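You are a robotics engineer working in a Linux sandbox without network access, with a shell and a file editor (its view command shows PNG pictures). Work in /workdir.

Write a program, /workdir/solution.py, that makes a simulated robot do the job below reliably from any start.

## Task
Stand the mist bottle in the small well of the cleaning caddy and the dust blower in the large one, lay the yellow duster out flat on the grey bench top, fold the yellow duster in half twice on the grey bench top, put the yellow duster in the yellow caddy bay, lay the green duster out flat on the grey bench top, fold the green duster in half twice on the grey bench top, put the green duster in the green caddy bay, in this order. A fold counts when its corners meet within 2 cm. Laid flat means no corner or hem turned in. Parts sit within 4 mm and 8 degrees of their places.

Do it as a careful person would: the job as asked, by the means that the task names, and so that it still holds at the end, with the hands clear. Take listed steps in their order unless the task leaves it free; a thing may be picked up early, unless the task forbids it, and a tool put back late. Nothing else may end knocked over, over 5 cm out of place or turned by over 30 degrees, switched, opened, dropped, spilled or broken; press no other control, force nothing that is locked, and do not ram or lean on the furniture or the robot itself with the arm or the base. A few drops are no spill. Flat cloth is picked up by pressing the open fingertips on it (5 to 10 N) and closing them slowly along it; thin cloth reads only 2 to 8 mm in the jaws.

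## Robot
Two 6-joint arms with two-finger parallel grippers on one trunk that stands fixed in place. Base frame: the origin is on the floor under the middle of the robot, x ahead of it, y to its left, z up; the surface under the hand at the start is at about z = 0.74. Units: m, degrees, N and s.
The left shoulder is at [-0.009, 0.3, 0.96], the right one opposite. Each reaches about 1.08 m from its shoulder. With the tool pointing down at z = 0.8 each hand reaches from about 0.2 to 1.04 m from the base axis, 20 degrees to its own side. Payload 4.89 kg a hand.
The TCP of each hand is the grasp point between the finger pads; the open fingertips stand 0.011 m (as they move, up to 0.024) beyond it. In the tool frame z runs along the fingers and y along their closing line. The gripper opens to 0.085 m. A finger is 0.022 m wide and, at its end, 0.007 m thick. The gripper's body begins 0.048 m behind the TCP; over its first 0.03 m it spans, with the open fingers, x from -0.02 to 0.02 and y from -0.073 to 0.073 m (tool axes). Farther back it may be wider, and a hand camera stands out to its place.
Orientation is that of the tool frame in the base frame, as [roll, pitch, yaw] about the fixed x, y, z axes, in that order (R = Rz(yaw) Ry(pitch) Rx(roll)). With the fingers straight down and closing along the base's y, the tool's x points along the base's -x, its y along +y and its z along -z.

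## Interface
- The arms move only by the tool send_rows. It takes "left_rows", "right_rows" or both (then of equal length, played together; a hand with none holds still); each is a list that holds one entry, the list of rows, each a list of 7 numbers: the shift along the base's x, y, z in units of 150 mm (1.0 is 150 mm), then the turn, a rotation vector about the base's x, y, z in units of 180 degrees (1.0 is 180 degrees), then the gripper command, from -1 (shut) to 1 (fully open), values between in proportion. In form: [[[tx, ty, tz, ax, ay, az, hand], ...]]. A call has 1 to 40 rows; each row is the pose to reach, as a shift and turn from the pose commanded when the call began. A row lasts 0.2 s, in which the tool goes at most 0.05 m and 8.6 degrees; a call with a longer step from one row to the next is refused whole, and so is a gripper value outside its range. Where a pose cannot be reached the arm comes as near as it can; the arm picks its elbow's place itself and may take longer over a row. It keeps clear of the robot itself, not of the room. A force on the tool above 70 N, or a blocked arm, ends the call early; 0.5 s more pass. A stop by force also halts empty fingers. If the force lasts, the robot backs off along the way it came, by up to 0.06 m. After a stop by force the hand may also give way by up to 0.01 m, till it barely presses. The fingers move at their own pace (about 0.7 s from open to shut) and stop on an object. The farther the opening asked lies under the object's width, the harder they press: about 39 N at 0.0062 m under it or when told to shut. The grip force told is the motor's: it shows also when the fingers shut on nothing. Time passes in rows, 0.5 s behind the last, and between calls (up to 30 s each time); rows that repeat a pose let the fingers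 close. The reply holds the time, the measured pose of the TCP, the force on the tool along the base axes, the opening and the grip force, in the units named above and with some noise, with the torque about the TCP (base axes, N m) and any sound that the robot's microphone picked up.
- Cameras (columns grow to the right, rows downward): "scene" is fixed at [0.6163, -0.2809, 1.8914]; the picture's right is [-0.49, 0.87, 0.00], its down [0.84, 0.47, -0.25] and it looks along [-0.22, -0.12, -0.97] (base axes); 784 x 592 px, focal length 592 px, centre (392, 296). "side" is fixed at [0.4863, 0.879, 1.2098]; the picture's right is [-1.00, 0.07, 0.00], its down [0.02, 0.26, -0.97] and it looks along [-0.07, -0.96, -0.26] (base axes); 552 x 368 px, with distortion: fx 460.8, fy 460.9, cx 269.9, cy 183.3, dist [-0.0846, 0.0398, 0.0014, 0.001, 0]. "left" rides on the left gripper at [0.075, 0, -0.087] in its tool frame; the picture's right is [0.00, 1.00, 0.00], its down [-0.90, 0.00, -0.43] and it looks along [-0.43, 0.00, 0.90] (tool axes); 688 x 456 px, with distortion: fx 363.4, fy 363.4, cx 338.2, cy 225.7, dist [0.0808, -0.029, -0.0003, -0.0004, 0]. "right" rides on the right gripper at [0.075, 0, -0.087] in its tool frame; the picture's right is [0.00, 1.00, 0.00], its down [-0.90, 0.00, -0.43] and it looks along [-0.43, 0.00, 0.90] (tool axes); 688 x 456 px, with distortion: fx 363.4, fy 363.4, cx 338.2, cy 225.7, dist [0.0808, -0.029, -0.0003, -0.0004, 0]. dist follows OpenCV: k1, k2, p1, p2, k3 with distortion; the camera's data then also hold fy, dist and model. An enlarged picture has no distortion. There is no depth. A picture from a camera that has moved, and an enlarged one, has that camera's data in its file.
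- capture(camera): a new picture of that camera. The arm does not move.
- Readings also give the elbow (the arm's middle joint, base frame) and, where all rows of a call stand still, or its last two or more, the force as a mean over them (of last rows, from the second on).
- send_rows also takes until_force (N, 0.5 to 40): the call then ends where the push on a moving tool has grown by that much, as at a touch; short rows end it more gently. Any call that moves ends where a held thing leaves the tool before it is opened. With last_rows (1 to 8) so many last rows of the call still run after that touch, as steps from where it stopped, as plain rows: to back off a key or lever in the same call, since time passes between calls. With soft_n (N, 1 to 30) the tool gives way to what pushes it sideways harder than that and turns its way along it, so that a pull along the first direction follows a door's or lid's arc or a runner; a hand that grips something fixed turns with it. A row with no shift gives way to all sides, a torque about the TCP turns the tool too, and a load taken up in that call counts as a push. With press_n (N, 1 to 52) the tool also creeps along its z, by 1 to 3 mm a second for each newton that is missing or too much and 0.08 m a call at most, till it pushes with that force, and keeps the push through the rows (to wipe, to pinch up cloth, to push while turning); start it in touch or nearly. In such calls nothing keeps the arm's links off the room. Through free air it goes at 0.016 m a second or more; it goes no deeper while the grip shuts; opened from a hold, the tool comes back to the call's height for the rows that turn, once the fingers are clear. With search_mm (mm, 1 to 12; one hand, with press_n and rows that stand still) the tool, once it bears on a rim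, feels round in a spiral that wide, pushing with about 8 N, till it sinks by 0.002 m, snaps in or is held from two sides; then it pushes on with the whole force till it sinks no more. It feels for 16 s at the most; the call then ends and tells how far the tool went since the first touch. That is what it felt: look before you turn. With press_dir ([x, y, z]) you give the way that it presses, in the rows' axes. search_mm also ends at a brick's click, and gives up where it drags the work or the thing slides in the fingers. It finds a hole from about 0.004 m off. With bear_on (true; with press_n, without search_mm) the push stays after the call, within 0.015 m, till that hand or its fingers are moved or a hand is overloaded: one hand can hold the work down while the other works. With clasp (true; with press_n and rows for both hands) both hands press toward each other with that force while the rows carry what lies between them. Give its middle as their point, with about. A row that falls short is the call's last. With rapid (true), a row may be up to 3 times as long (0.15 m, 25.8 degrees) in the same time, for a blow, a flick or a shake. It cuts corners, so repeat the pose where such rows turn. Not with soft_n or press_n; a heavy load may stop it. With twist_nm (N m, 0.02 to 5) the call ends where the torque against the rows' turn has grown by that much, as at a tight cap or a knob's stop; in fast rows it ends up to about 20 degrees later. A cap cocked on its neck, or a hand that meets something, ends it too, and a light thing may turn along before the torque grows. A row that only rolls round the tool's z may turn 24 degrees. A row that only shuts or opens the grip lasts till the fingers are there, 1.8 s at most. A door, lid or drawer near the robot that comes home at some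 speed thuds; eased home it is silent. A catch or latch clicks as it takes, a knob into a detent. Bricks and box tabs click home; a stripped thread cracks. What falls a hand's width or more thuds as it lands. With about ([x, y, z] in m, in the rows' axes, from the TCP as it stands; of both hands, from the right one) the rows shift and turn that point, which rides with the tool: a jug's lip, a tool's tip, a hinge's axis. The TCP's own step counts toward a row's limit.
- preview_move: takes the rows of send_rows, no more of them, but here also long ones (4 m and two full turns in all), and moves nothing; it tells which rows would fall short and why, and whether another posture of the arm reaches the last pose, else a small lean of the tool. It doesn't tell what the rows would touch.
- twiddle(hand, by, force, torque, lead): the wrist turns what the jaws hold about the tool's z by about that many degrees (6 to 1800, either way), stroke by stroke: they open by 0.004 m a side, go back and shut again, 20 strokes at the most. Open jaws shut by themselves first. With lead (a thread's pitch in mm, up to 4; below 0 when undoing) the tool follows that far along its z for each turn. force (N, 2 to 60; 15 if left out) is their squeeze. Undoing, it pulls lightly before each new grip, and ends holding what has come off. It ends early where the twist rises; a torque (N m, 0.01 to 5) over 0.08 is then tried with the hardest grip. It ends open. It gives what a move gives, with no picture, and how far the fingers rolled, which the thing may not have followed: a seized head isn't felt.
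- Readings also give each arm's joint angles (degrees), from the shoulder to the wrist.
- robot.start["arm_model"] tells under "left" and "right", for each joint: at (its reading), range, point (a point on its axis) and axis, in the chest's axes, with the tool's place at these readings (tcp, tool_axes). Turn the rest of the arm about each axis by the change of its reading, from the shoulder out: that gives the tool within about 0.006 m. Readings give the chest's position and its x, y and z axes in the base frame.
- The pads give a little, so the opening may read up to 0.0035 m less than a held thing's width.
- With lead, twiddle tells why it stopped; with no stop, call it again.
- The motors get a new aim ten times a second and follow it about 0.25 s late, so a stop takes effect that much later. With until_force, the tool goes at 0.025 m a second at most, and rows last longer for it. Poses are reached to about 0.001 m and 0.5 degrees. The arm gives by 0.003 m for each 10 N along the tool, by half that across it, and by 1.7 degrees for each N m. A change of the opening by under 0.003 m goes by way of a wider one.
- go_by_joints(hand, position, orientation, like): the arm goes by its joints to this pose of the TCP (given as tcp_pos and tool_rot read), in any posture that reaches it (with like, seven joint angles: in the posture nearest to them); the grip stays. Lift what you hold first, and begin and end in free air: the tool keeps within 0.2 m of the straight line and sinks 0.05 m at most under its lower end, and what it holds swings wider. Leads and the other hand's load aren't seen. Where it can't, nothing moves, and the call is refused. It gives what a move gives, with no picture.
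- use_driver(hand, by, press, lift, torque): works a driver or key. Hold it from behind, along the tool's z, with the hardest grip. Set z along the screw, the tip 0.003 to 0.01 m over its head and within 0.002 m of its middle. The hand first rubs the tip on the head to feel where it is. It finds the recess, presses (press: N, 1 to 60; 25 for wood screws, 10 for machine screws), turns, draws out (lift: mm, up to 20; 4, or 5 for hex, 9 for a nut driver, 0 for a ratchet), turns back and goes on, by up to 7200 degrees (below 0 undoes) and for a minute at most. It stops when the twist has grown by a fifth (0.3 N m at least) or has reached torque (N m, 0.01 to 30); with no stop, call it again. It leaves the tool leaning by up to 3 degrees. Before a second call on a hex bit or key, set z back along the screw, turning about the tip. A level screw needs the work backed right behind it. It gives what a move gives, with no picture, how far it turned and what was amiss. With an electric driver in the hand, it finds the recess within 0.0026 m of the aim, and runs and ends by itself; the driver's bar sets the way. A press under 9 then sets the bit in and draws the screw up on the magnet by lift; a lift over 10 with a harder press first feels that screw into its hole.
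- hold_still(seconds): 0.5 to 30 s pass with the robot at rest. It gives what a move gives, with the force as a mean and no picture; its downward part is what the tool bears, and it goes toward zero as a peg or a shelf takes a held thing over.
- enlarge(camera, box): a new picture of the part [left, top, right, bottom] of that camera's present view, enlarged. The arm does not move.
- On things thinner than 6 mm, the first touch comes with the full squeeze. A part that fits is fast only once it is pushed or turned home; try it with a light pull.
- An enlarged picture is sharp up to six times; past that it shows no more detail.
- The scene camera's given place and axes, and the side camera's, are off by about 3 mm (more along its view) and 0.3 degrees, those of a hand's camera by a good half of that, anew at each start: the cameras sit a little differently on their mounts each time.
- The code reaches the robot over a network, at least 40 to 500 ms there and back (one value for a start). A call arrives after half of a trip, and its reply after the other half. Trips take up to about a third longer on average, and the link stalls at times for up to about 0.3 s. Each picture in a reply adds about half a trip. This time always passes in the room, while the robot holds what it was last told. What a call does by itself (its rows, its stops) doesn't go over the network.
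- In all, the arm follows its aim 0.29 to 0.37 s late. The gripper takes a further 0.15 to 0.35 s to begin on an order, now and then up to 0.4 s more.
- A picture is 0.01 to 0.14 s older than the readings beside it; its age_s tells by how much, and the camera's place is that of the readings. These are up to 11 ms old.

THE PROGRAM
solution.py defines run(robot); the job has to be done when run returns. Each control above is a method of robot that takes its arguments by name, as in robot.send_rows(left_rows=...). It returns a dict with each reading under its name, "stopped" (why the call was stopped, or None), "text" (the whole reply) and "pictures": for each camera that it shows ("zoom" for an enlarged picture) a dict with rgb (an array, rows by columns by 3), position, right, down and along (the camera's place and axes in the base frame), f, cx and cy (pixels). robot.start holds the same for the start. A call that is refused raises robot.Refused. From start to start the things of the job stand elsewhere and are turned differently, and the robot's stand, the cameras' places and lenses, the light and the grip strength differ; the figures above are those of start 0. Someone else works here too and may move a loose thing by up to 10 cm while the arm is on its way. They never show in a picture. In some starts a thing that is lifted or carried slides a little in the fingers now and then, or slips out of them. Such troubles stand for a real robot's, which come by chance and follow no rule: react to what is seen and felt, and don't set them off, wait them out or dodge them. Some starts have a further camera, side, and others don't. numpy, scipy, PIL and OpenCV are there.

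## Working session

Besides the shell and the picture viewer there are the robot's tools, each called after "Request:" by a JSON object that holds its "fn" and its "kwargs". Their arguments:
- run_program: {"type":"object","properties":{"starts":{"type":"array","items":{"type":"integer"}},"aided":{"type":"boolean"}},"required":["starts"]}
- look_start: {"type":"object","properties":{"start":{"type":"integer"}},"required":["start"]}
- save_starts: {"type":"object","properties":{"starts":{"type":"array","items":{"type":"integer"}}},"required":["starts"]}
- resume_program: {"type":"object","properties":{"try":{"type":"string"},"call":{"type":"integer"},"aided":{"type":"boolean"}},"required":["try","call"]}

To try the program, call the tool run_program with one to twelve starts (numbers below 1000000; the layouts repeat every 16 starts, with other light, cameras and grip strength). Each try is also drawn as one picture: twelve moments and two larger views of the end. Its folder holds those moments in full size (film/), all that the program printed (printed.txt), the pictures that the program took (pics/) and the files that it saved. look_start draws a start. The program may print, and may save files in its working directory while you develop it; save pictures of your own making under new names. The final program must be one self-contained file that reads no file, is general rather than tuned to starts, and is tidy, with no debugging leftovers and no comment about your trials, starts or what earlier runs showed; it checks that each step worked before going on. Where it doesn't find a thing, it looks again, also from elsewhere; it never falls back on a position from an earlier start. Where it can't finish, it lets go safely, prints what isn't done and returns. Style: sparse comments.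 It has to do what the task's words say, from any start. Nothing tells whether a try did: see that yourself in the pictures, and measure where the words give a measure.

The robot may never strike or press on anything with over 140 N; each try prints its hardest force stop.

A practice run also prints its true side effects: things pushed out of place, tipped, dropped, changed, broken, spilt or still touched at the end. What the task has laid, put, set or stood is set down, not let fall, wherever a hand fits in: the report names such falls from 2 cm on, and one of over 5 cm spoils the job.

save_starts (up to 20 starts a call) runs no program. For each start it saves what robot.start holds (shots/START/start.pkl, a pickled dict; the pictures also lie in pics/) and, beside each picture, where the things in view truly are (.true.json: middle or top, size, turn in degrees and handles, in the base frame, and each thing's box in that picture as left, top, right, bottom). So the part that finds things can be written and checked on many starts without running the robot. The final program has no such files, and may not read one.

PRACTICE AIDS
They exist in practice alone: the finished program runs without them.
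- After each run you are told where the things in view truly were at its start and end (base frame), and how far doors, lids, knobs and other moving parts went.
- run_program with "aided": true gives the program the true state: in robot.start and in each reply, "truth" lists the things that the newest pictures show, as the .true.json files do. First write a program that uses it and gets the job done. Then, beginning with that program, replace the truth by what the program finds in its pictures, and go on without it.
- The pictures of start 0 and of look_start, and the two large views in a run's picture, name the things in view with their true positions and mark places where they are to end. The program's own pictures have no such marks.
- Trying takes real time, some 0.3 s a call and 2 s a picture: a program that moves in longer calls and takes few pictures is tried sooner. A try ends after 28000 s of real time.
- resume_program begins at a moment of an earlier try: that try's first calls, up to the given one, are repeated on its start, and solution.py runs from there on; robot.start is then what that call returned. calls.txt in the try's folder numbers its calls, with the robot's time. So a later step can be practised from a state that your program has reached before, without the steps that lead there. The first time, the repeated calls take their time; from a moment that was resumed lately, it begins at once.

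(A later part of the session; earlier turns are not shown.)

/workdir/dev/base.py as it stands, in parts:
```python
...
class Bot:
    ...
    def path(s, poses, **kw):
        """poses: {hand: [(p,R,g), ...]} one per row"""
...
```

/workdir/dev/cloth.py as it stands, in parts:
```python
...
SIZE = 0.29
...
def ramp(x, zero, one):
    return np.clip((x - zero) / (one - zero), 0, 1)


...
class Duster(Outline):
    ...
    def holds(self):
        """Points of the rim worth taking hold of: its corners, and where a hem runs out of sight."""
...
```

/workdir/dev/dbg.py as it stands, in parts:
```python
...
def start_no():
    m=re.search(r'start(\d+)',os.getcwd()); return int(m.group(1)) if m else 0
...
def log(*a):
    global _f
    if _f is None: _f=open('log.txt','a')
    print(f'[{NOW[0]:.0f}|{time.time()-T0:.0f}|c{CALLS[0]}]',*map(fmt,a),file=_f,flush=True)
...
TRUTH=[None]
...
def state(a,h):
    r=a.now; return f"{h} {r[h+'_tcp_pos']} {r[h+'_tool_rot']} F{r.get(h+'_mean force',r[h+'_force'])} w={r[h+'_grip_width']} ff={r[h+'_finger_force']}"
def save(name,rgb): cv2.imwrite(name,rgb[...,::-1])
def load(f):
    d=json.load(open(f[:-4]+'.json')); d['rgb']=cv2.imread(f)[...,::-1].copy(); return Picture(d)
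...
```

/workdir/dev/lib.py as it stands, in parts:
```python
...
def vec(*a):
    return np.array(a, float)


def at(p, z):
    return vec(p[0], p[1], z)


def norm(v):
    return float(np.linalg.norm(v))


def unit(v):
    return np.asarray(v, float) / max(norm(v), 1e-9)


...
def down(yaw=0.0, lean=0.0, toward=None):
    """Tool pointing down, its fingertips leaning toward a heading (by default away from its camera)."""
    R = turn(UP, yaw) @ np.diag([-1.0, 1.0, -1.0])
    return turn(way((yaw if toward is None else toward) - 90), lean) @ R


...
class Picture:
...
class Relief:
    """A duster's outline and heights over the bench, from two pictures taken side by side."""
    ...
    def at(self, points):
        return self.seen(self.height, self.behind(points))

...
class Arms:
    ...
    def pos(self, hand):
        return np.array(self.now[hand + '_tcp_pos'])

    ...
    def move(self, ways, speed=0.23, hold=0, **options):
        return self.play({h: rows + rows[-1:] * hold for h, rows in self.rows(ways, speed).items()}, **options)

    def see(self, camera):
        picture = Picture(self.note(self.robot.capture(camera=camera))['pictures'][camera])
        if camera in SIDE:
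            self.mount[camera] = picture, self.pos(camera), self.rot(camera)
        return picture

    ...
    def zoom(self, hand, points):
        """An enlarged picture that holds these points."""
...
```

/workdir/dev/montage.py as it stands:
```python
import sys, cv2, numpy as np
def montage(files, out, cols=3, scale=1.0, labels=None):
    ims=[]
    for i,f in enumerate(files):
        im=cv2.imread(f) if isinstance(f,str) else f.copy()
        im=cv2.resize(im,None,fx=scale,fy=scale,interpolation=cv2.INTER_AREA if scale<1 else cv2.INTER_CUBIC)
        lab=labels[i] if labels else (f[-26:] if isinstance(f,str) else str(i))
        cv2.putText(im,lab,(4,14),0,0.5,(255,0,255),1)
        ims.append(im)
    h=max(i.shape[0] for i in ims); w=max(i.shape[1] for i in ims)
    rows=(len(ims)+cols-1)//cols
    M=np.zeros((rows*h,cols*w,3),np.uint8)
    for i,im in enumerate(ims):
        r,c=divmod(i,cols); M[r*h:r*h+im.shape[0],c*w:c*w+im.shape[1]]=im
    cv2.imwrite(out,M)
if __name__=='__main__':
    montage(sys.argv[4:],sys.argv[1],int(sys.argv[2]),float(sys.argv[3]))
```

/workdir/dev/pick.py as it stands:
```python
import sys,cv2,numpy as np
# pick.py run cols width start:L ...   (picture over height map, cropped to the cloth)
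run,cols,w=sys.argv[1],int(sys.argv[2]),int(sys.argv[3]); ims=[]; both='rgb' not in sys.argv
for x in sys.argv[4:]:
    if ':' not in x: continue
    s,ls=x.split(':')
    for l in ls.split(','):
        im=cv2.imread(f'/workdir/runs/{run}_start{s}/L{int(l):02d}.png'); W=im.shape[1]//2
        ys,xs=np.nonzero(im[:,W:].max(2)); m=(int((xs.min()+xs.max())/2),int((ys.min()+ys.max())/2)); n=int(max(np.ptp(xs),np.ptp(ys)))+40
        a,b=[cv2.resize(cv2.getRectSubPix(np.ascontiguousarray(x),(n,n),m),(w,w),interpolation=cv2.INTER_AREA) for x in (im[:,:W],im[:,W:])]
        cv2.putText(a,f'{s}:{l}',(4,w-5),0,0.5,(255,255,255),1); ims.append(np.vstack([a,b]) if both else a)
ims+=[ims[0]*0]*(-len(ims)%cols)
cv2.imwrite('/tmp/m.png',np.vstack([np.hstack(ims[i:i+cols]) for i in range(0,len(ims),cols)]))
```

View /tmp/m.png

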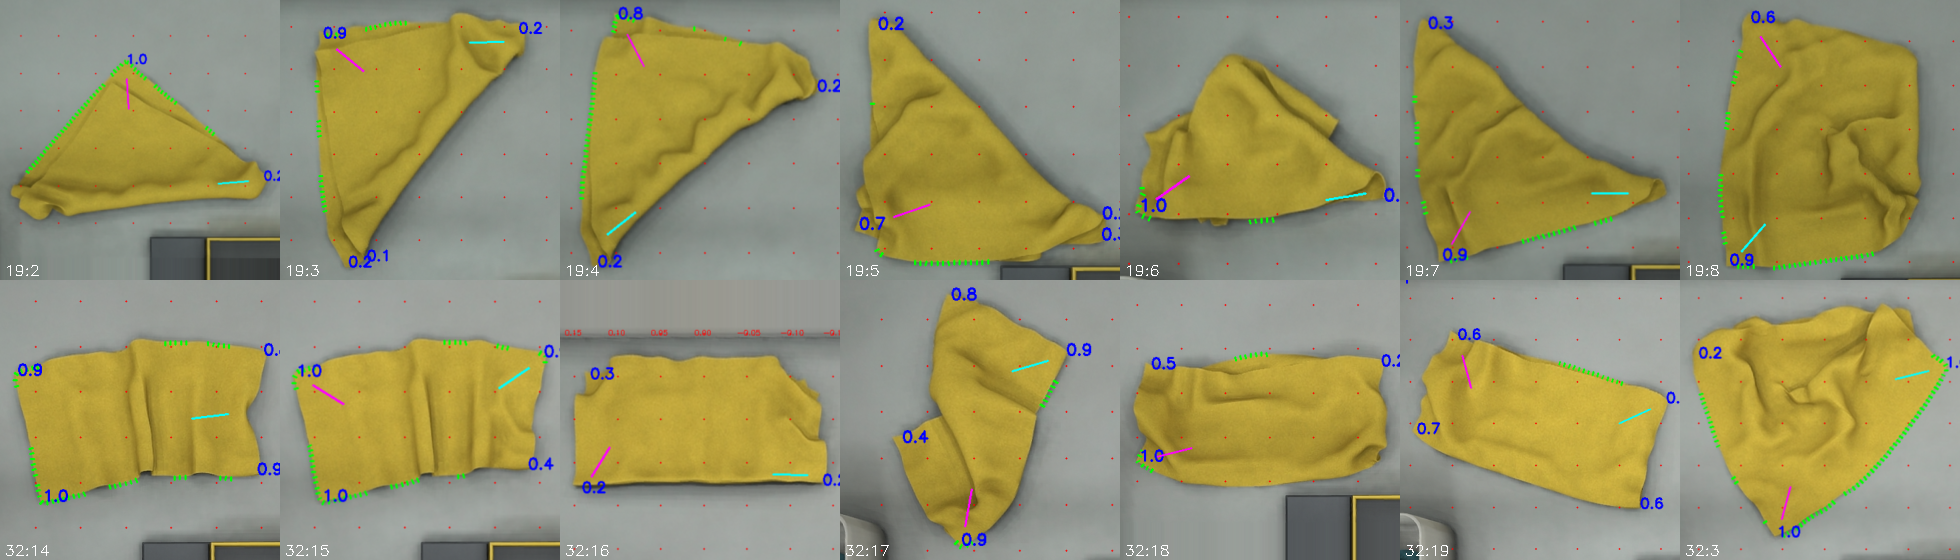

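```bash
cd /workdir; python3 dev/pick.py 015 6 325 36:6,7,8 28:9,11 2:11; grep -h "drawn" runs/015_start36/log.txt | cut -c1-250 | head -6; grep -h "drawn" runs/015_start28/log.txt | cut -c1-250 | tail -3
```

```text
[153|666|c55] drawn 0 0.04887 left [0.9891, 0.1226, 0.7676] [-179.9, 23.9, 174.1] F[-1.4, 1.3, 4.5] w=0.0 ff=30.2 right [0.7396, 0.1308, 0.7674] [-179.5, 32.3, -96.0] F[3.8, -0.2, 6.6] w=0.0 ff=31.4
[163|684|c58] drawn 2 0.04287 left [0.7277, -0.082, 0.7673] [-179.9, 16.5, 174.9] F[4.0, -0.6, 5.4] w=0.0 ff=29.9 right [0.9878, -0.1033, 0.7673] [179.6, 15.6, 174.6] F[-2.8, -0.4, 4.0] w=0.0 ff=31.6
[178|706|c65] drawn 0 0.03658 left [0.9869, 0.1351, 0.7673] [-179.9, 15.8, 176.2] F[-2.6, -0.2, 4.1] w=0.0 ff=34.2 right [0.7288, 0.1436, 0.7673] [-179.8, 23.9, -94.2] F[3.3, -0.3, 3.7] w=0.0 ff=31.5
[187|719|c68] drawn 2 0.01988 left [0.7137, -0.0846, 0.7666] [-180.0, 8.6, 177.1] F[3.8, -0.3, 3.5] w=0.0 ff=33.9 right [0.9729, -0.0976, 0.7669] [179.9, 15.9, 177.6] F[-1.5, 0.1, 3.7] w=0.0 ff=31.1
[203|741|c75] drawn 0 0.03718 left [0.9833, 0.1394, 0.7675] [179.7, 15.5, 175.0] F[-3.7, 0.5, 3.8] w=0.0001 ff=30.3 right [0.7282, 0.1469, 0.7676] [-179.7, 24.0, -94.7] F[4.1, -0.4, 4.2] w=0.0001 ff=32.7
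[219|762|c82] drawn 0 0.03386 left [0.9791, 0.1395, 0.7668] [-179.9, 15.7, 175.9] F[-3.7, -0.2, 5.5] w=0.0001 ff=33.5 right [0.7258, 0.1474, 0.767] [-179.6, 24.2, -94.3] F[4.1, -0.5, 3.8] w=0.0 ff=33.7
[222|876|c105] drawn 1 0.03226 left [0.6688, 0.1466, 0.7654] [-179.7, 0.0, -178.2] F[-0.6, -2.6, 4.1] w=0.0 ff=34.3 right [0.678, -0.1162, 0.7661] [179.7, 0.0, -178.6] F[0.7, 3.3, 3.6] w=0.0 ff=33.9
[234|900|c112] drawn 2 0.02977 left [0.6642, -0.1126, 0.7659] [-179.9, 0.6, 177.0] F[2.7, -0.4, 2.2] w=0.0 ff=30.5 right [0.9279, -0.1268, 0.7654] [179.8, -0.1, 176.7] F[-2.0, 1.4, 6.0] w=0.0001 ff=34.9
[246|921|c119] drawn 1 0.02565 left [0.6623, 0.1415, 0.7655] [-179.9, -0.2, -177.8] F[-0.8, -2.2, 2.9] w=0.0 ff=35.0 right [0.6728, -0.1234, 0.766] [179.9, 0.2, -177.6] F[-1.3, 2.0, 4.0] w=0.0003 ff=34.3
```

View /tmp/m.png

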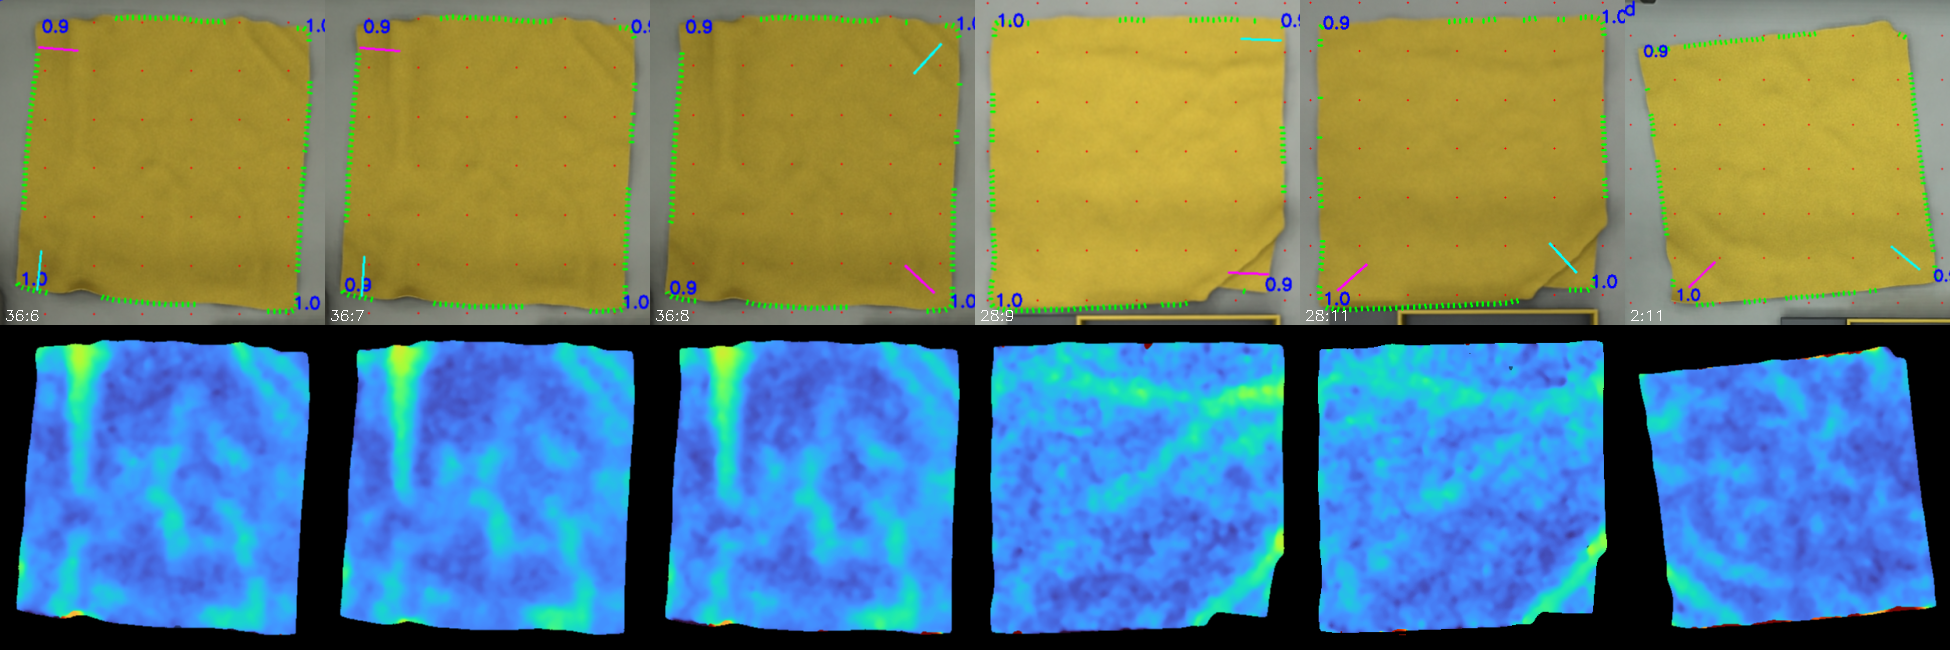

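```bash
cd /workdir; cat > dev/mkset.py <<'E'
import sys,glob,re,os; sys.path.insert(0,'/workdir/dev')
from cloth import *
os.makedirs('/tmp/set',exist_ok=True)
def relief(d,name):
    f=f"/tmp/set/{d.split('/')[-1]}_{name}.pkl"
    if not os.path.exists(f):
        a,b,g,c=pickle.load(open(f'{d}/{name}.pkl','rb')); r=Relief(Picture(a),Picture(b),g,c); pickle.dump(r,open(f,'wb'))
    return pickle.load(open(f,'rb'))
def actions(run):
    for d in sorted(glob.glob(f'/workdir/runs/{run}_start*')):
        cur=None
        for l in open(d+'/log.txt'):
            w=l.split()
            if len(w)<2: continue
            if w[1]=='look':
                if cur and 'w' in cur and 'ij' in cur: yield dict(cur,after=float(w[5]))
                cur=dict(d=d,name=w[2],area=float(w[5]),best=None)
            elif w[1]=='option' and w[-1]!=cur['best'] and w[-1]!='None':
                cur['best']=w[-1]; cur['ij']=[np.array(eval(x)) for x in w[3:5]]
            elif w[1]=='taut': cur['w']=(float(w[9])*1000,float(w[10])*1000); cur['taut']=float(w[2])
            elif w[1]=='MISHAP' and cur: cur.pop('w',None)
if __name__=='__main__':
    rows=[]
    for run in sys.argv[1:]:
        for a in actions(run):
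            if a['area']>0.7 or re.search('014_start(1|11)$',a['d']): continue
            v=Duster(relief(a['d'],a['name'])); H=v.holds()
            i,j=[min(H,key=lambda k:norm(v.xy[k,:2]-p)) for p in a['ij']]
            part=v.part(i,(j-i)%v.n); d=norm(v.xy[i]-v.xy[j])
            if H[j]>H[i]: near=part[::-1]
            else: near=part
            rows.append([a['area'],max(H[i],H[j]),min(H[i],H[j]),np.mean(ramp(v.thick[part],0.011,0.006)),d/len(part)/v.STEP,d,max(0,cv2.contourArea(v.xy[part,:2].astype(np.float32),True))/SIZE**2,min(a['w']),max(a['w']),a['after']])
    pickle.dump(np.array(rows),open('/tmp/rows.pkl','wb'))
E
rm -rf /tmp/set; python3 dev/mkset.py 014 015; python3 - <<'E'
import pickle,numpy as np
R=pickle.load(open('/tmp/rows.pkl','rb')); np.set_printoptions(precision=2,suppress=True,linewidth=150)
names='area hi lo hem straight d beyond wmin wmax after'.split(); print(len(R))
X=R[:,:7]; Z=(X-X.mean(0))/X.std(0); y=R[:,-1]
print(dict(zip(names,np.round([np.corrcoef(R[:,k],y)[0,1] for k in range(9)],2))))
print(dict(zip(names,np.round(np.linalg.solve(Z.T@Z+3*np.eye(7),Z.T@(y-y.mean())),3))),X.std(0))
print(R[np.argsort(-y)][:,[0,1,2,3,4,5,7,8,9]][::2])
E
```

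```text
97
{'area': np.float64(0.64), 'hi': np.float64(0.12), 'lo': np.float64(0.18), 'hem': np.float64(0.44), 'straight': np.float64(0.33), 'd': np.float64(0.37), 'beyond': np.float64(0.17), 'wmin': np.float64(-0.38), 'wmax': np.float64(-0.34)}
{'area': np.float64(0.107), 'hi': np.float64(0.001), 'lo': np.float64(0.013), 'hem': np.float64(0.025), 'straight': np.float64(-0.014), 'd': np.float64(0.004), 'beyond': np.float64(0.009)} [0.14 0.29 0.32 0.24 0.09 0.04 0.03]
[[0.56 1.   0.96 0.96 0.97 0.28 1.8  2.5  0.93]
 [0.48 0.73 0.51 0.41 0.93 0.27 2.   2.3  0.91]
 [0.54 0.94 0.28 0.67 0.93 0.28 2.1  2.7  0.9 ]
 [0.63 0.97 0.06 0.53 0.96 0.24 1.5  2.6  0.89]
 [0.53 1.   0.94 0.62 0.98 0.28 2.2  4.   0.87]
 [0.62 0.87 0.7  0.49 0.96 0.27 2.4  2.7  0.87]
 [0.59 0.78 0.57 0.58 0.96 0.25 2.   2.7  0.81]
 [0.65 0.56 0.08 0.19 0.82 0.23 2.   2.5  0.78]
 [0.63 0.66 0.22 0.6  0.96 0.24 2.6  2.6  0.76]
 [0.43 0.16 0.   0.48 0.91 0.22 2.1  3.7  0.74]
 [0.62 0.95 0.64 0.64 0.96 0.28 1.9  2.8  0.73]
 [0.37 0.4  0.2  0.   0.91 0.26 2.5  3.7  0.72]
 [0.4  0.86 0.06 0.44 0.91 0.26 2.   3.4  0.68]
 [0.45 1.   0.18 0.43 0.85 0.27 1.7  3.   0.64]
 [0.64 0.91 0.07 0.42 0.9  0.2  2.9  3.8  0.63]
 [0.16 0.2  0.07 0.   0.86 0.19 3.1  3.6  0.63]
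 [0.42 0.28 0.07 0.   0.97 0.18 2.   2.2  0.62]
 [0.49 0.6  0.24 0.12 0.88 0.22 3.4  3.5  0.59]
 [0.35 1.   0.1  0.55 0.93 0.21 2.1  3.4  0.56]
 [0.39 1.   0.89 0.18 0.87 0.29 3.5  3.7  0.53]
 [0.52 1.   0.12 0.8  0.96 0.26 1.5  2.7  0.53]
 [0.19 0.85 0.15 0.04 0.79 0.17 2.6  3.1  0.52]
 [0.27 1.   0.99 0.29 0.83 0.19 2.4  2.6  0.51]
 [0.3  1.   1.   0.23 0.74 0.22 2.8  3.4  0.49]
 [0.24 1.   0.87 0.35 0.9  0.19 3.1  4.1  0.49]
 [0.19 0.65 0.14 0.05 0.73 0.24 2.4  3.1  0.48]
 [0.45 0.19 0.06 0.13 0.9  0.23 2.3  2.5  0.48]
 [0.47 1.   0.85 0.48 0.97 0.28 3.   3.   0.47]
 [0.44 1.   0.15 0.45 0.97 0.24 2.7  4.4  0.45]
 [0.39 0.12 0.   0.   0.89 0.26 3.2  5.7  0.44]
 [0.49 0.43 0.23 0.42 0.92 0.27 2.6  2.7  0.44]
 [0.39 0.2  0.18 0.   0.94 0.23 4.1  4.5  0.44]
 [0.27 0.93 0.19 0.07 0.75 0.18 2.7  3.2  0.44]
 [0.4  0.37 0.14 0.79 0.96 0.18 3.   3.3  0.43]
 [0.42 1.   0.91 0.51 0.96 0.28 2.6  2.8  0.43]
 [0.44 1.   0.98 0.67 0.97 0.25 2.3  3.3  0.42]
 [0.18 1.   0.04 0.09 0.76 0.18 2.6  6.   0.41]
 [0.32 0.9  0.88 0.28 0.95 0.24 2.3  3.6  0.41]
 [0.44 1.   0.69 0.17 0.89 0.27 3.5  5.3  0.4 ]
 [0.42 0.5  0.46 0.03 0.81 0.24 2.6  5.3  0.39]
 [0.47 0.36 0.   0.57 0.96 0.21 2.9  3.   0.39]
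 [0.27 0.54 0.18 0.04 0.8  0.18 2.8  2.8  0.37]
 [0.22 1.   0.86 0.28 0.79 0.22 2.3  4.   0.35]
 [0.21 1.   0.06 0.25 0.88 0.17 1.4  4.8  0.33]
 [0.29 0.61 0.16 0.01 0.89 0.24 3.2  5.1  0.3 ]
 [0.3  0.58 0.17 0.01 0.88 0.21 3.   3.9  0.29]
 [0.21 1.   0.17 0.1  0.73 0.18 2.9  3.3  0.27]
 [0.18 0.23 0.11 0.01 0.79 0.23 3.8  4.5  0.22]
 [0.21 0.6  0.59 0.05 0.77 0.14 4.1  5.8  0.18]]
```

```bash
cd /workdir; ls shots shots/3/pics; python3 dev/montage.py /tmp/m.png 4 0.62 shots/{3,5,12,15}/pics/*scene.png; cp /tmp/m.png /tmp/m1.png; python3 dev/montage.py /tmp/m.png 4 0.7 shots/{3,5,12,15}/pics/*{left,right}.png; python3 - <<'E'
import json,glob,pickle
for s in range(16):
    T={}
    for f in glob.glob(f'/workdir/shots/{s}/pics/*.true.json'):
        for t in json.load(open(f))['things']: T[t['name']]=t
    st=pickle.load(open(f'/workdir/shots/{s}/start.pkl','rb'))
    g=lambda n:(T[n]['centre'],T[n].get('tilt'),T[n]['yaw']) if n in T else None
    print(s,T['grey bench top']['top'][:2],'B',g('mist bottle'),'D',g('dust blower'),'T',g('cloth tub'),[round(x,2) for x in st['left_tcp_pos']+st['right_tcp_pos']],'side' in st['pictures'])
E
```

```text
shots:
0
1
10
11
12
13
14
15
2
3
4
5
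6
7
8
9

shots/3/pics:
000_left.json
000_left.png
000_left.true.json
000_right.json
000_right.png
000_right.true.json
000_scene.json
000_scene.png
000_scene.true.json
000_side.json
000_side.png
000_side.true.json
0 [0.648, -0.227] B ([0.444, -0.123, 0.8], 0, -54.0) D ([0.593, -0.365, 0.799], 0, -172.0) T ([0.644, -0.78, 0.765], 0, -99.0) [0.56, -0.02, 1.02, 0.42, -0.59, 1.02] True
1 [0.598, -0.177] B ([0.609, 0.066, 0.796], 0, -149.0) D ([0.565, -0.307, 0.799], 0, -22.0) T ([0.446, -0.666, 0.765], 0, -80.0) [0.47, -0.08, 1.04, 0.4, -0.44, 1.06] True
2 [0.598, -0.177] B ([0.577, -0.19, 0.8], 0, 116.0) D ([0.449, 0.076, 0.799], 0, 167.0) T ([0.58, -0.46, 0.765], 0, 77.0) [0.56, -0.05, 1.06, 0.4, -0.54, 1.05] True
3 [0.648, -0.277] B ([0.415, 0.122, 0.758], 90, -88.0) D ([0.696, -0.403, 0.799], 0, -126.0) T ([0.599, -0.74, 0.765], 0, -80.0) [0.56, -0.07, 1.04, 0.34, -0.51, 1.01] True
4 [0.648, -0.227] B ([0.456, -0.312, 0.796], 0, -171.0) D ([0.534, -0.043, 0.811], 0, 86.0) T ([0.622, -0.724, 0.765], 0, -103.0) [0.56, -0.01, 1.06, 0.47, -0.51, 1.02] True
5 [0.648, -0.227] B ([0.558, -0.309, 0.796], 0, 147.0) D ([0.719, -0.031, 0.799], 0, 134.0) T ([0.626, -0.785, 0.765], 0, -100.0) [0.44, 0.44, 1.09, 0.43, -0.47, 1.0] True
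6 [0.598, -0.077] B ([0.475, -0.026, 0.8], 0, -90.0) D ([0.513, 0.097, 0.811], 0, -49.0) T ([0.547, -0.618, 0.765], 0, -94.0) [0.55, -0.08, 1.01, 0.43, -0.67, 1.05] True
7 [0.648, -0.227] B ([0.449, -0.263, 0.8], 0, -133.0) D ([0.639, -0.169, 0.803], 0, -139.0) T ([0.514, -0.698, 0.765], 0, -107.0) [0.47, -0.03, 1.11, 0.46, -0.49, 1.05] True
8 [0.598, -0.177] B ([0.517, -0.134, 0.8], 0, 155.0) D ([0.668, -0.021, 0.799], 0, 45.0) T ([0.487, -0.536, 0.765], 0, -101.0) [0.47, -0.01, 1.1, 0.44, -0.46, 1.04] True
9 [0.648, -0.227] B ([0.433, -0.238, 0.8], 0, -162.0) D ([0.545, -0.214, 0.803], 0, 72.0) T ([0.558, -0.586, 0.765], 0, 81.0) [0.47, -0.06, 1.11, 0.47, -0.52, 1.1] True
10 [0.598, -0.077] B ([0.432, -0.196, 0.796], 0, -65.0) D ([0.66, 0.138, 0.799], 0, -106.0) T ([0.454, -0.537, 0.765], 0, -98.0) [0.56, -0.03, 1.05, 0.43, -0.62, 1.01] True
11 [0.598, -0.177] B ([0.6, 0.062, 0.796], 0, 178.0) D ([0.528, 0.019, 0.811], 0, 148.0) T ([0.431, -0.658, 0.765], 0, -95.0) [0.56, -0.03, 1.02, 0.48, -0.57, 1.03] True
12 [0.598, -0.077] B ([0.425, 0.108, 0.766], 82, -68.0) D ([0.509, 0.191, 0.799], 0, 46.0) T ([0.508, -0.383, 0.765], 0, 99.0) [0.56, -0.04, 1.04, 0.43, -0.59, 1.02] True
13 [0.648, -0.277] B ([0.449, -0.049, 0.796], 0, 102.0) D ([0.649, -0.386, 0.799], 0, -50.0) T ([0.563, -0.604, 0.765], 0, 101.0) [0.56, -0.05, 1.04, 0.46, -0.62, 1.07] True
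14 [0.648, -0.227] B ([0.604, -0.214, 0.8], 0, -43.0) D ([0.656, -0.367, 0.799], 0, -107.0) T ([0.484, -0.685, 0.765], 0, -84.0) [0.47, -0.04, 1.11, 0.39, -0.55, 1.08] True
15 [0.648, -0.227] B ([0.458, -0.159, 0.8], 0, -90.0) D ([0.64, 0.056, 0.76], 97, -149.0) T None [0.61, -0.02, 1.0, 0.39, -0.57, 1.1] True
```

View /tmp/m1.png

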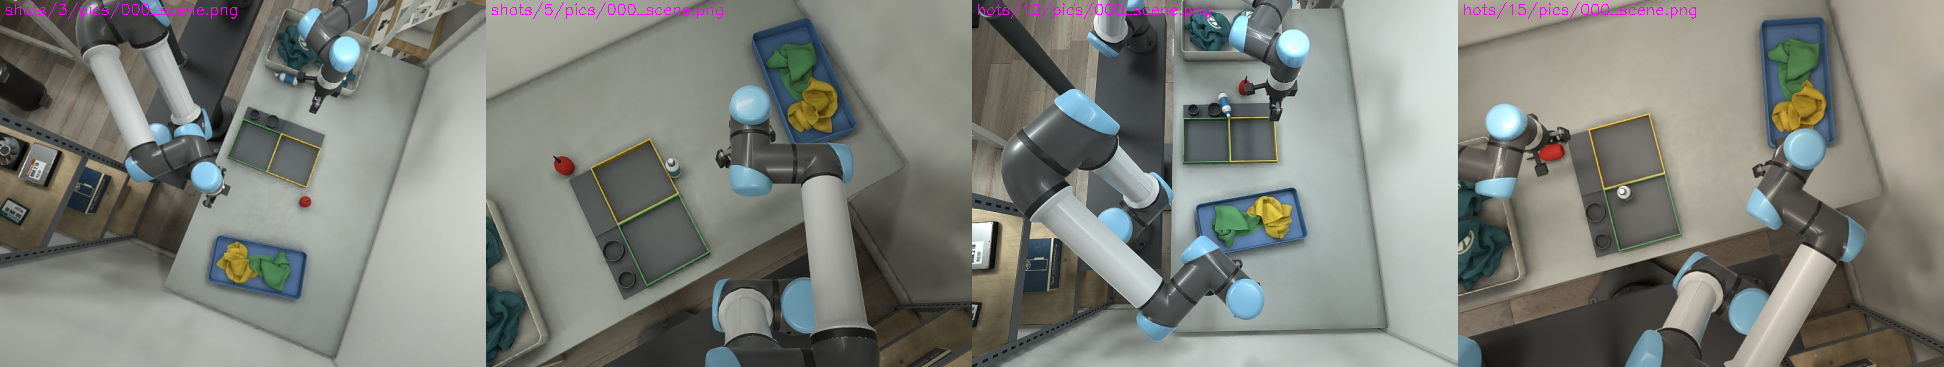

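View /tmp/m.png

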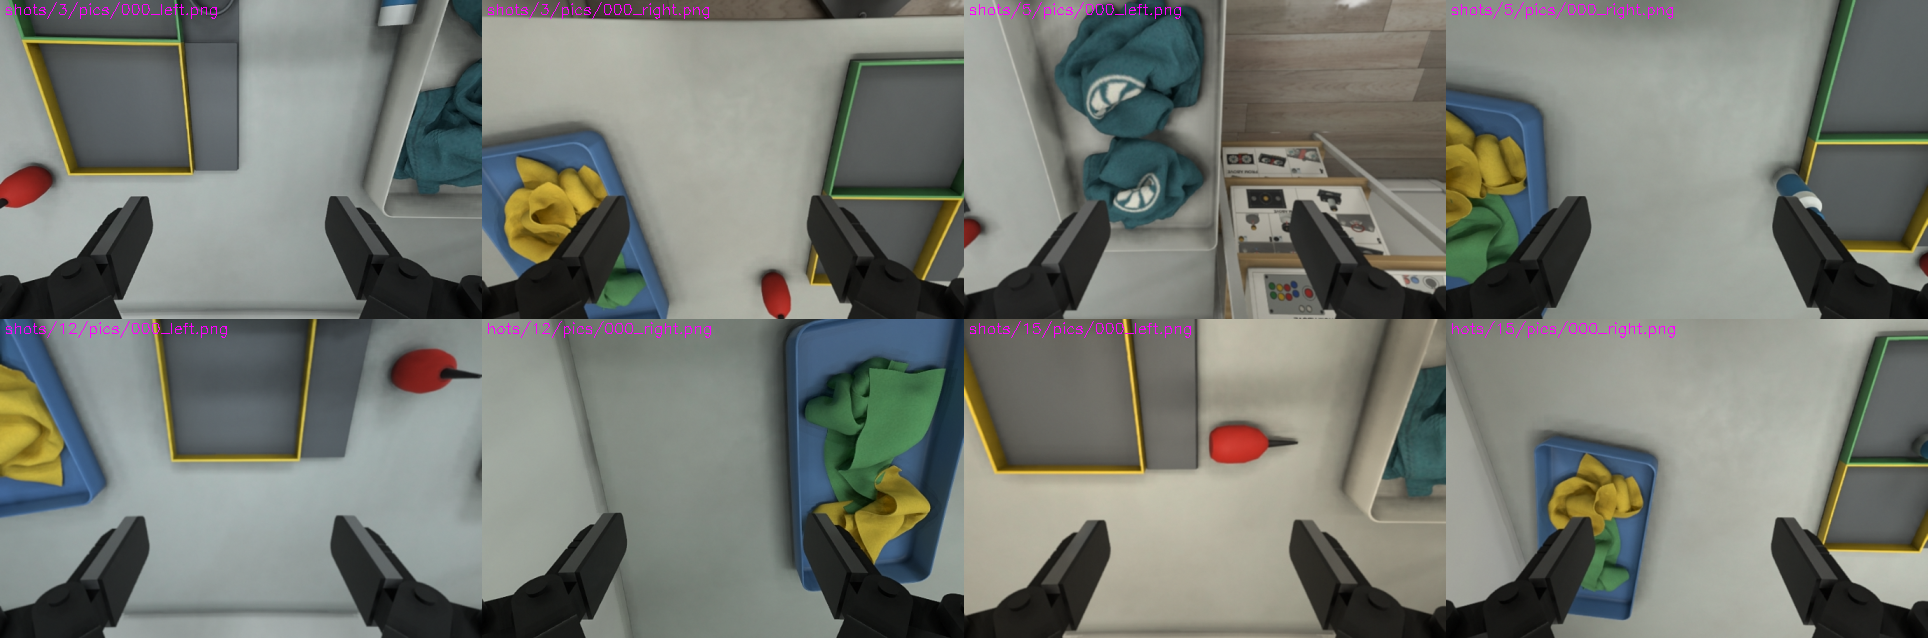

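```bash
cd /workdir; cat > solution.py <<'E'
import sys; sys.path.insert(0,'/workdir/dev')
from cloth import *
def shot(a,h,name,points=None):
    p=a.see(h) if points is None else a.zoom(h,points)
    pickle.dump((p.data,TRUTH[0]),open(name+'.pkl','wb')); save(name+'.png',p.rgb)
def aim(h,target,dist,yaw,pitch):
    R=down(yaw,pitch-25.5); along=R@unit(vec(-.43,0,.9))
    return target-along*dist-R@vec(.075,0,-.087),R,1.0
@guarded
def run(robot):
    a=Arms(robot); T={}
    import glob
    for f in glob.glob(f'/workdir/shots/{start_no() % 16}/pics/*.true.json'):
        for t in json.load(open(f))['things']: T[t['name']]=t
    a.move({'left':[(at(a.pos('left'),1.2),),(vec(.36,.15,1.2),down(),1.0)],'right':[(at(a.pos('right'),1.2),),(vec(.36,-.45,1.2),down(),1.0)]},hold=2)
    log(state(a,'left'),state(a,'right'),a.now['left_elbow'],a.now['right_elbow'])
    shot(a,'left','S_left'); shot(a,'right','S_right')
    a.move({'left':[(vec(.45,.4,1.15),down(),1.0)]})
    cx,cy,_=T['grey bench top']['top']
    box=lambda c,r:[c+vec(x,y,z)*r for x in(-1,1) for y in(-1,1) for z in(-1,1)]
    c=vec(cx-0.16,cy+0.072,0.76)
    a.move({'right':[aim('right',c-vec(0.03,0,0),0.42,0,10)]},hold=2); shot(a,'right','C')
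    c=vec(cx-0.27,cy+0.17,0.76)
    a.move({'right':[aim('right',c,0.3,0,5)]},hold=2); shot(a,'right','W0',box(c,0.06))
    a.move({'right':[aim('right',c,0.36,70,45)]},hold=2); shot(a,'right','W1',box(c,0.06))
    for n in ('mist bottle','dust blower'):
        c=np.array(T[n]['centre'])
        for k,yaw in enumerate((-25,55)):
            p,R,g=aim('right',c,0.33,yaw,40)
            a.move({'right':[(at(a.pos('right'),1.03),),(at(p,1.03),R),(p,R,g)]},hold=2); shot(a,'right',n[5]+n[6]+str(k),box(c,0.05))
E
python3 dev/fake.py 3
```

```text
Traceback (most recent call last):
  File "/workdir/dev/fake.py", line 56, in <module>
    f=Fake(); runpy.run_path('/workdir/solution.py')['run'](f); print('ok',L,round(f.t))
              ~~~~~~~~~~~~~~~~~~~~~~~~~~~~~~~~~~~~~~~~~~~~~^^^
  File "/workdir/dev/dbg.py", line 55, in run
    try: f(robot)
         ~^^^^^^^
  File "/workdir/solution.py", line 16, in run
    log(state(a,'left'),state(a,'right'),a.now['left_elbow'],a.now['right_elbow'])
                                         ~~~~~^^^^^^^^^^^^^^
KeyError: 'left_elbow'
```

Request:
{"fn": "run_program", "kwargs": {"starts": [3,12,15,5,10,4], "aided": true}}

```text
start 3: the program ran to its end; ended at 31 s after 18 calls; force stops 0; side effects: none; picture: runs/016_start3/film.png
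truly, at the start (base frame, m): mist bottle middle [0.415, 0.122, 0.758], turned -88.0 degrees; dust blower middle [0.696, -0.403, 0.799], turned -126.0 degrees; yellow duster middle [0.513, -0.762, 0.765]; grey bench top top [0.648, -0.277, 0.74], turned -90.0 degrees; yellow caddy bay top [0.585, -0.242, 0.744], turned -90.0 degrees; green duster middle [0.67, -0.733, 0.762]; green caddy bay top [0.392, -0.242, 0.744], turned -90.0 degrees; cleaning caddy middle [0.488, -0.205, 0.753], turned -90.0 degrees; cloth tub middle [0.599, -0.74, 0.765], turned -80.0 degrees; teal t-shirt middle [0.607, 0.275, 0.774]
truly, at the end (base frame, m): mist bottle middle [0.415, 0.122, 0.758], turned -88.0 degrees; dust blower middle [0.696, -0.403, 0.799], turned -126.0 degrees; yellow duster middle [0.513, -0.762, 0.765]; grey bench top top [0.648, -0.277, 0.74], turned -90.0 degrees; yellow caddy bay top [0.585, -0.242, 0.744], turned -90.0 degrees; green duster middle [0.67, -0.733, 0.762]; green caddy bay top [0.392, -0.242, 0.744], turned -90.0 degrees; cloth tub middle [0.599, -0.74, 0.765], turned -80.0 degrees; teal t-shirt middle [0.413, 0.29, 0.774]; cleaning caddy middle [0.488, -0.205, 0.753], turned -90.0 degrees; wash basket middle [0.51, 0.282, 0.775], turned -90.0 degrees; teal t-shirt middle [0.607, 0.275, 0.774]

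start 12: the program ran to its end; ended at 34 s after 18 calls; force stops 0; side effects: none; picture: runs/016_start12/film.png
truly, at the start (base frame, m): mist bottle middle [0.425, 0.108, 0.766], turned -68.0 degrees; dust blower middle [0.509, 0.191, 0.799], turned 46.0 degrees; yellow duster middle [0.595, -0.363, 0.765]; grey bench top top [0.598, -0.077, 0.74], turned -90.0 degrees; yellow caddy bay top [0.534, -0.042, 0.744], turned -90.0 degrees; green duster middle [0.438, -0.389, 0.762]; green caddy bay top [0.341, -0.042, 0.744], turned -90.0 degrees; cleaning caddy middle [0.438, -0.005, 0.753], turned -90.0 degrees; cloth tub middle [0.508, -0.383, 0.765], turned 99.0 degrees
truly, at the end (base frame, m): mist bottle middle [0.425, 0.108, 0.766], turned -68.0 degrees; dust blower middle [0.509, 0.191, 0.799], turned 46.0 degrees; yellow duster middle [0.595, -0.363, 0.765]; grey bench top top [0.598, -0.077, 0.74], turned -90.0 degrees; yellow caddy bay top [0.534, -0.042, 0.744], turned -90.0 degrees; green duster middle [0.438, -0.389, 0.762]; green caddy bay top [0.341, -0.042, 0.744], turned -90.0 degrees; cleaning caddy middle [0.438, -0.005, 0.753], turned -90.0 degrees; teal t-shirt middle [0.363, 0.49, 0.774]; teal t-shirt middle [0.557, 0.474, 0.774]; wash basket middle [0.46, 0.482, 0.775], turned -90.0 degrees

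start 15: the program ran to its end; ended at 29 s after 18 calls; force stops 0; side effects: none; picture: runs/016_start15/film.png
truly, at the start (base frame, m): mist bottle middle [0.458, -0.159, 0.8], turned -90.0 degrees; dust blower middle [0.64, 0.056, 0.76], turned -149.0 degrees; yellow duster middle [0.568, -0.743, 0.765]; grey bench top top [0.648, -0.227, 0.74], turned -90.0 degrees; yellow caddy bay top [0.585, -0.192, 0.744], turned -90.0 degrees; green duster middle [0.724, -0.774, 0.762]; green caddy bay top [0.392, -0.192, 0.744], turned -90.0 degrees; cleaning caddy middle [0.488, -0.155, 0.753], turned -90.0 degrees; teal t-shirt middle [0.607, 0.325, 0.774]; wash basket middle [0.51, 0.332, 0.775], turned -90.0 degrees
truly, at the end (base frame, m): mist bottle middle [0.458, -0.159, 0.8], turned -90.0 degrees; dust blower middle [0.64, 0.056, 0.76], turned -149.0 degrees; yellow duster middle [0.568, -0.743, 0.765]; grey bench top top [0.648, -0.227, 0.74], turned -90.0 degrees; yellow caddy bay top [0.585, -0.192, 0.744], turned -90.0 degrees; green duster middle [0.724, -0.774, 0.762]; green caddy bay top [0.392, -0.192, 0.744], turned -90.0 degrees; cleaning caddy middle [0.488, -0.155, 0.753], turned -90.0 degrees; teal t-shirt middle [0.413, 0.34, 0.774]; teal t-shirt middle [0.607, 0.325, 0.774]; wash basket middle [0.51, 0.332, 0.775], turned -90.0 degrees

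start 5: the program ran to its end; ended at 32 s after 18 calls; force stops 0; side effects: none; picture: runs/016_start5/film.png
truly, at the start (base frame, m): mist bottle middle [0.558, -0.309, 0.796], turned 147.0 degrees; dust blower middle [0.719, -0.031, 0.799], turned 134.0 degrees; yellow duster middle [0.538, -0.776, 0.765]; grey bench top top [0.648, -0.227, 0.74], turned -90.0 degrees; yellow caddy bay top [0.585, -0.192, 0.744], turned -90.0 degrees; green duster middle [0.695, -0.802, 0.762]; green caddy bay top [0.392, -0.192, 0.744], turned -90.0 degrees; teal t-shirt middle [0.413, 0.34, 0.774]; wash basket middle [0.51, 0.332, 0.775], turned -90.0 degrees; teal t-shirt middle [0.607, 0.325, 0.774]; cleaning caddy middle [0.488, -0.155, 0.753], turned -90.0 degrees; cloth tub middle [0.626, -0.785, 0.765], turned -100.0 degrees
truly, at the end (base frame, m): mist bottle middle [0.558, -0.309, 0.796], turned 147.0 degrees; dust blower middle [0.719, -0.031, 0.799], turned 134.0 degrees; yellow duster middle [0.538, -0.776, 0.765]; grey bench top top [0.648, -0.227, 0.74], turned -90.0 degrees; yellow caddy bay top [0.585, -0.192, 0.744], turned -90.0 degrees; green duster middle [0.695, -0.802, 0.762]; green caddy bay top [0.392, -0.192, 0.744], turned -90.0 degrees; cleaning caddy middle [0.488, -0.155, 0.753], turned -90.0 degrees; teal t-shirt middle [0.413, 0.34, 0.774]; wash basket middle [0.51, 0.332, 0.775], turned -90.0 degrees; teal t-shirt middle [0.607, 0.325, 0.774]

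start 10: the program ran to its end; ended at 29 s after 18 calls; force stops 0; side effects: none; picture: runs/016_start10/film.png
truly, at the start (base frame, m): mist bottle middle [0.432, -0.196, 0.796], turned -65.0 degrees; dust blower middle [0.66, 0.138, 0.799], turned -106.0 degrees; yellow duster middle [0.366, -0.531, 0.765]; grey bench top top [0.598, -0.077, 0.74], turned -90.0 degrees; yellow caddy bay top [0.535, -0.042, 0.744], turned -90.0 degrees; green duster middle [0.523, -0.553, 0.762]; green caddy bay top [0.342, -0.042, 0.744], turned -90.0 degrees; cloth tub middle [0.454, -0.537, 0.765], turned -98.0 degrees; cleaning caddy middle [0.438, -0.005, 0.753], turned -90.0 degrees
truly, at the end (base frame, m): mist bottle middle [0.432, -0.196, 0.796], turned -65.0 degrees; dust blower middle [0.66, 0.138, 0.799], turned -106.0 degrees; yellow duster middle [0.366, -0.531, 0.765]; grey bench top top [0.598, -0.077, 0.74], turned -90.0 degrees; yellow caddy bay top [0.535, -0.042, 0.744], turned -90.0 degrees; green duster middle [0.523, -0.553, 0.762]; green caddy bay top [0.342, -0.042, 0.744], turned -90.0 degrees; cleaning caddy middle [0.438, -0.005, 0.753], turned -90.0 degrees; teal t-shirt middle [0.363, 0.49, 0.774]; teal t-shirt middle [0.557, 0.475, 0.774]; wash basket middle [0.46, 0.482, 0.775], turned -90.0 degrees

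start 4: the program ran to its end; ended at 35 s after 18 calls; force stops 0; side effects: none; picture: runs/016_start4/film.png
truly, at the start (base frame, m): mist bottle middle [0.456, -0.312, 0.796], turned -171.0 degrees; dust blower middle [0.534, -0.043, 0.811], turned 86.0 degrees; yellow duster middle [0.534, -0.71, 0.765]; grey bench top top [0.648, -0.227, 0.74], turned -90.0 degrees; yellow caddy bay top [0.585, -0.192, 0.744], turned -90.0 degrees; green duster middle [0.689, -0.746, 0.762]; green caddy bay top [0.392, -0.192, 0.744], turned -90.0 degrees; cleaning caddy middle [0.488, -0.155, 0.753], turned -90.0 degrees; cloth tub middle [0.622, -0.724, 0.765], turned -103.0 degrees; teal t-shirt middle [0.607, 0.325, 0.774]
truly, at the end (base frame, m): mist bottle middle [0.456, -0.312, 0.796], turned -171.0 degrees; dust blower middle [0.534, -0.043, 0.811], turned 86.0 degrees; yellow duster middle [0.534, -0.71, 0.765]; grey bench top top [0.648, -0.227, 0.74], turned -90.0 degrees; yellow caddy bay top [0.585, -0.192, 0.744], turned -90.0 degrees; green duster middle [0.689, -0.746, 0.762]; green caddy bay top [0.392, -0.192, 0.744], turned -90.0 degrees; cleaning caddy middle [0.488, -0.155, 0.753], turned -90.0 degrees; teal t-shirt middle [0.413, 0.34, 0.774]; wash basket middle [0.51, 0.332, 0.775], turned -90.0 degrees; teal t-shirt middle [0.607, 0.325, 0.774]
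```

```bash
cd /workdir; python3 dev/montage.py /tmp/m1.png 4 0.7 runs/016_start{3,12}/{S_left,S_right,C,W1}.png;  python3 dev/montage.py /tmp/m.png 6 0.47 runs/016_start{3,12,15,5}/{W0,W1,bo0,bo1,bl0,bl1}.png; python3 -c "
import pickle
d,t=pickle.load(open('runs/016_start12/W0.pkl','rb'))
for x in t: print({k:v for k,v in x.items()})
print({k:v for k,v in d.items() if k!='rgb'})"
```

```text
{'name': 'mist bottle', 'centre': [0.425, 0.108, 0.766], 'size': [0.037, 0.037, 0.113], 'yaw': -68.0, 'tilt': 82, 'foot_top_z': [0.739, 0.792]}
{'name': 'dust blower', 'centre': [0.509, 0.191, 0.799], 'size': [0.05, 0.05, 0.118], 'yaw': 46.0, 'tilt': 0, 'foot_top_z': [0.74, 0.858]}
{'name': 'yellow duster', 'centre': [0.595, -0.363, 0.765], 'corners': [[0.495, -0.351, 0.77], [0.626, -0.449, 0.765], [0.681, -0.324, 0.749], [0.585, -0.287, 0.763]], 'top_z': 0.822}
{'name': 'grey bench top', 'top': [0.598, -0.077, 0.74], 'size': [1.385, 0.78], 'yaw': -90.0}
{'name': 'yellow caddy bay', 'top': [0.534, -0.042, 0.744], 'size': [0.188, 0.186], 'yaw': -90.0}
{'name': 'green duster', 'centre': [0.438, -0.389, 0.762], 'corners': [[0.373, -0.322, 0.759], [0.414, -0.477, 0.757], [0.578, -0.392, 0.771], [0.555, -0.357, 0.771]], 'top_z': 0.796}
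{'name': 'green caddy bay', 'top': [0.341, -0.042, 0.744], 'size': [0.188, 0.186], 'yaw': -90.0}
{'name': 'cleaning caddy', 'centre': [0.438, -0.005, 0.753], 'size': [0.27, 0.39, 0.026], 'yaw': -90.0, 'tilt': 0, 'foot_top_z': [0.74, 0.766]}
{'name': 'teal t-shirt', 'centre': [0.363, 0.49, 0.774], 'corners': [[0.247, 0.531, 0.754], [0.368, 0.369, 0.757], [0.457, 0.51, 0.746], [0.331, 0.595, 0.75]], 'top_z': 0.843}
{'name': 'teal t-shirt', 'centre': [0.557, 0.474, 0.774], 'corners': [[0.463, 0.454, 0.746], [0.589, 0.369, 0.75], [0.673, 0.433, 0.754], [0.552, 0.595, 0.757]], 'top_z': 0.843}
{'name': 'wash basket', 'centre': [0.46, 0.482, 0.775], 'size': [0.28, 0.44, 0.07], 'yaw': -90.0, 'tilt': 0, 'foot_top_z': [0.74, 0.81]}
{'position': array([0.3005, 0.09  , 1.0563]), 'right': array([-0.0061,  1.    ,  0.0068]), 'down': array([0.9962, 0.0054, 0.0872]), 'along': array([ 0.0871,  0.0073, -0.9962]), 'f': 893.0, 'cx': 338.2, 'cy': 204.7, 'age_s': 0.053}
```

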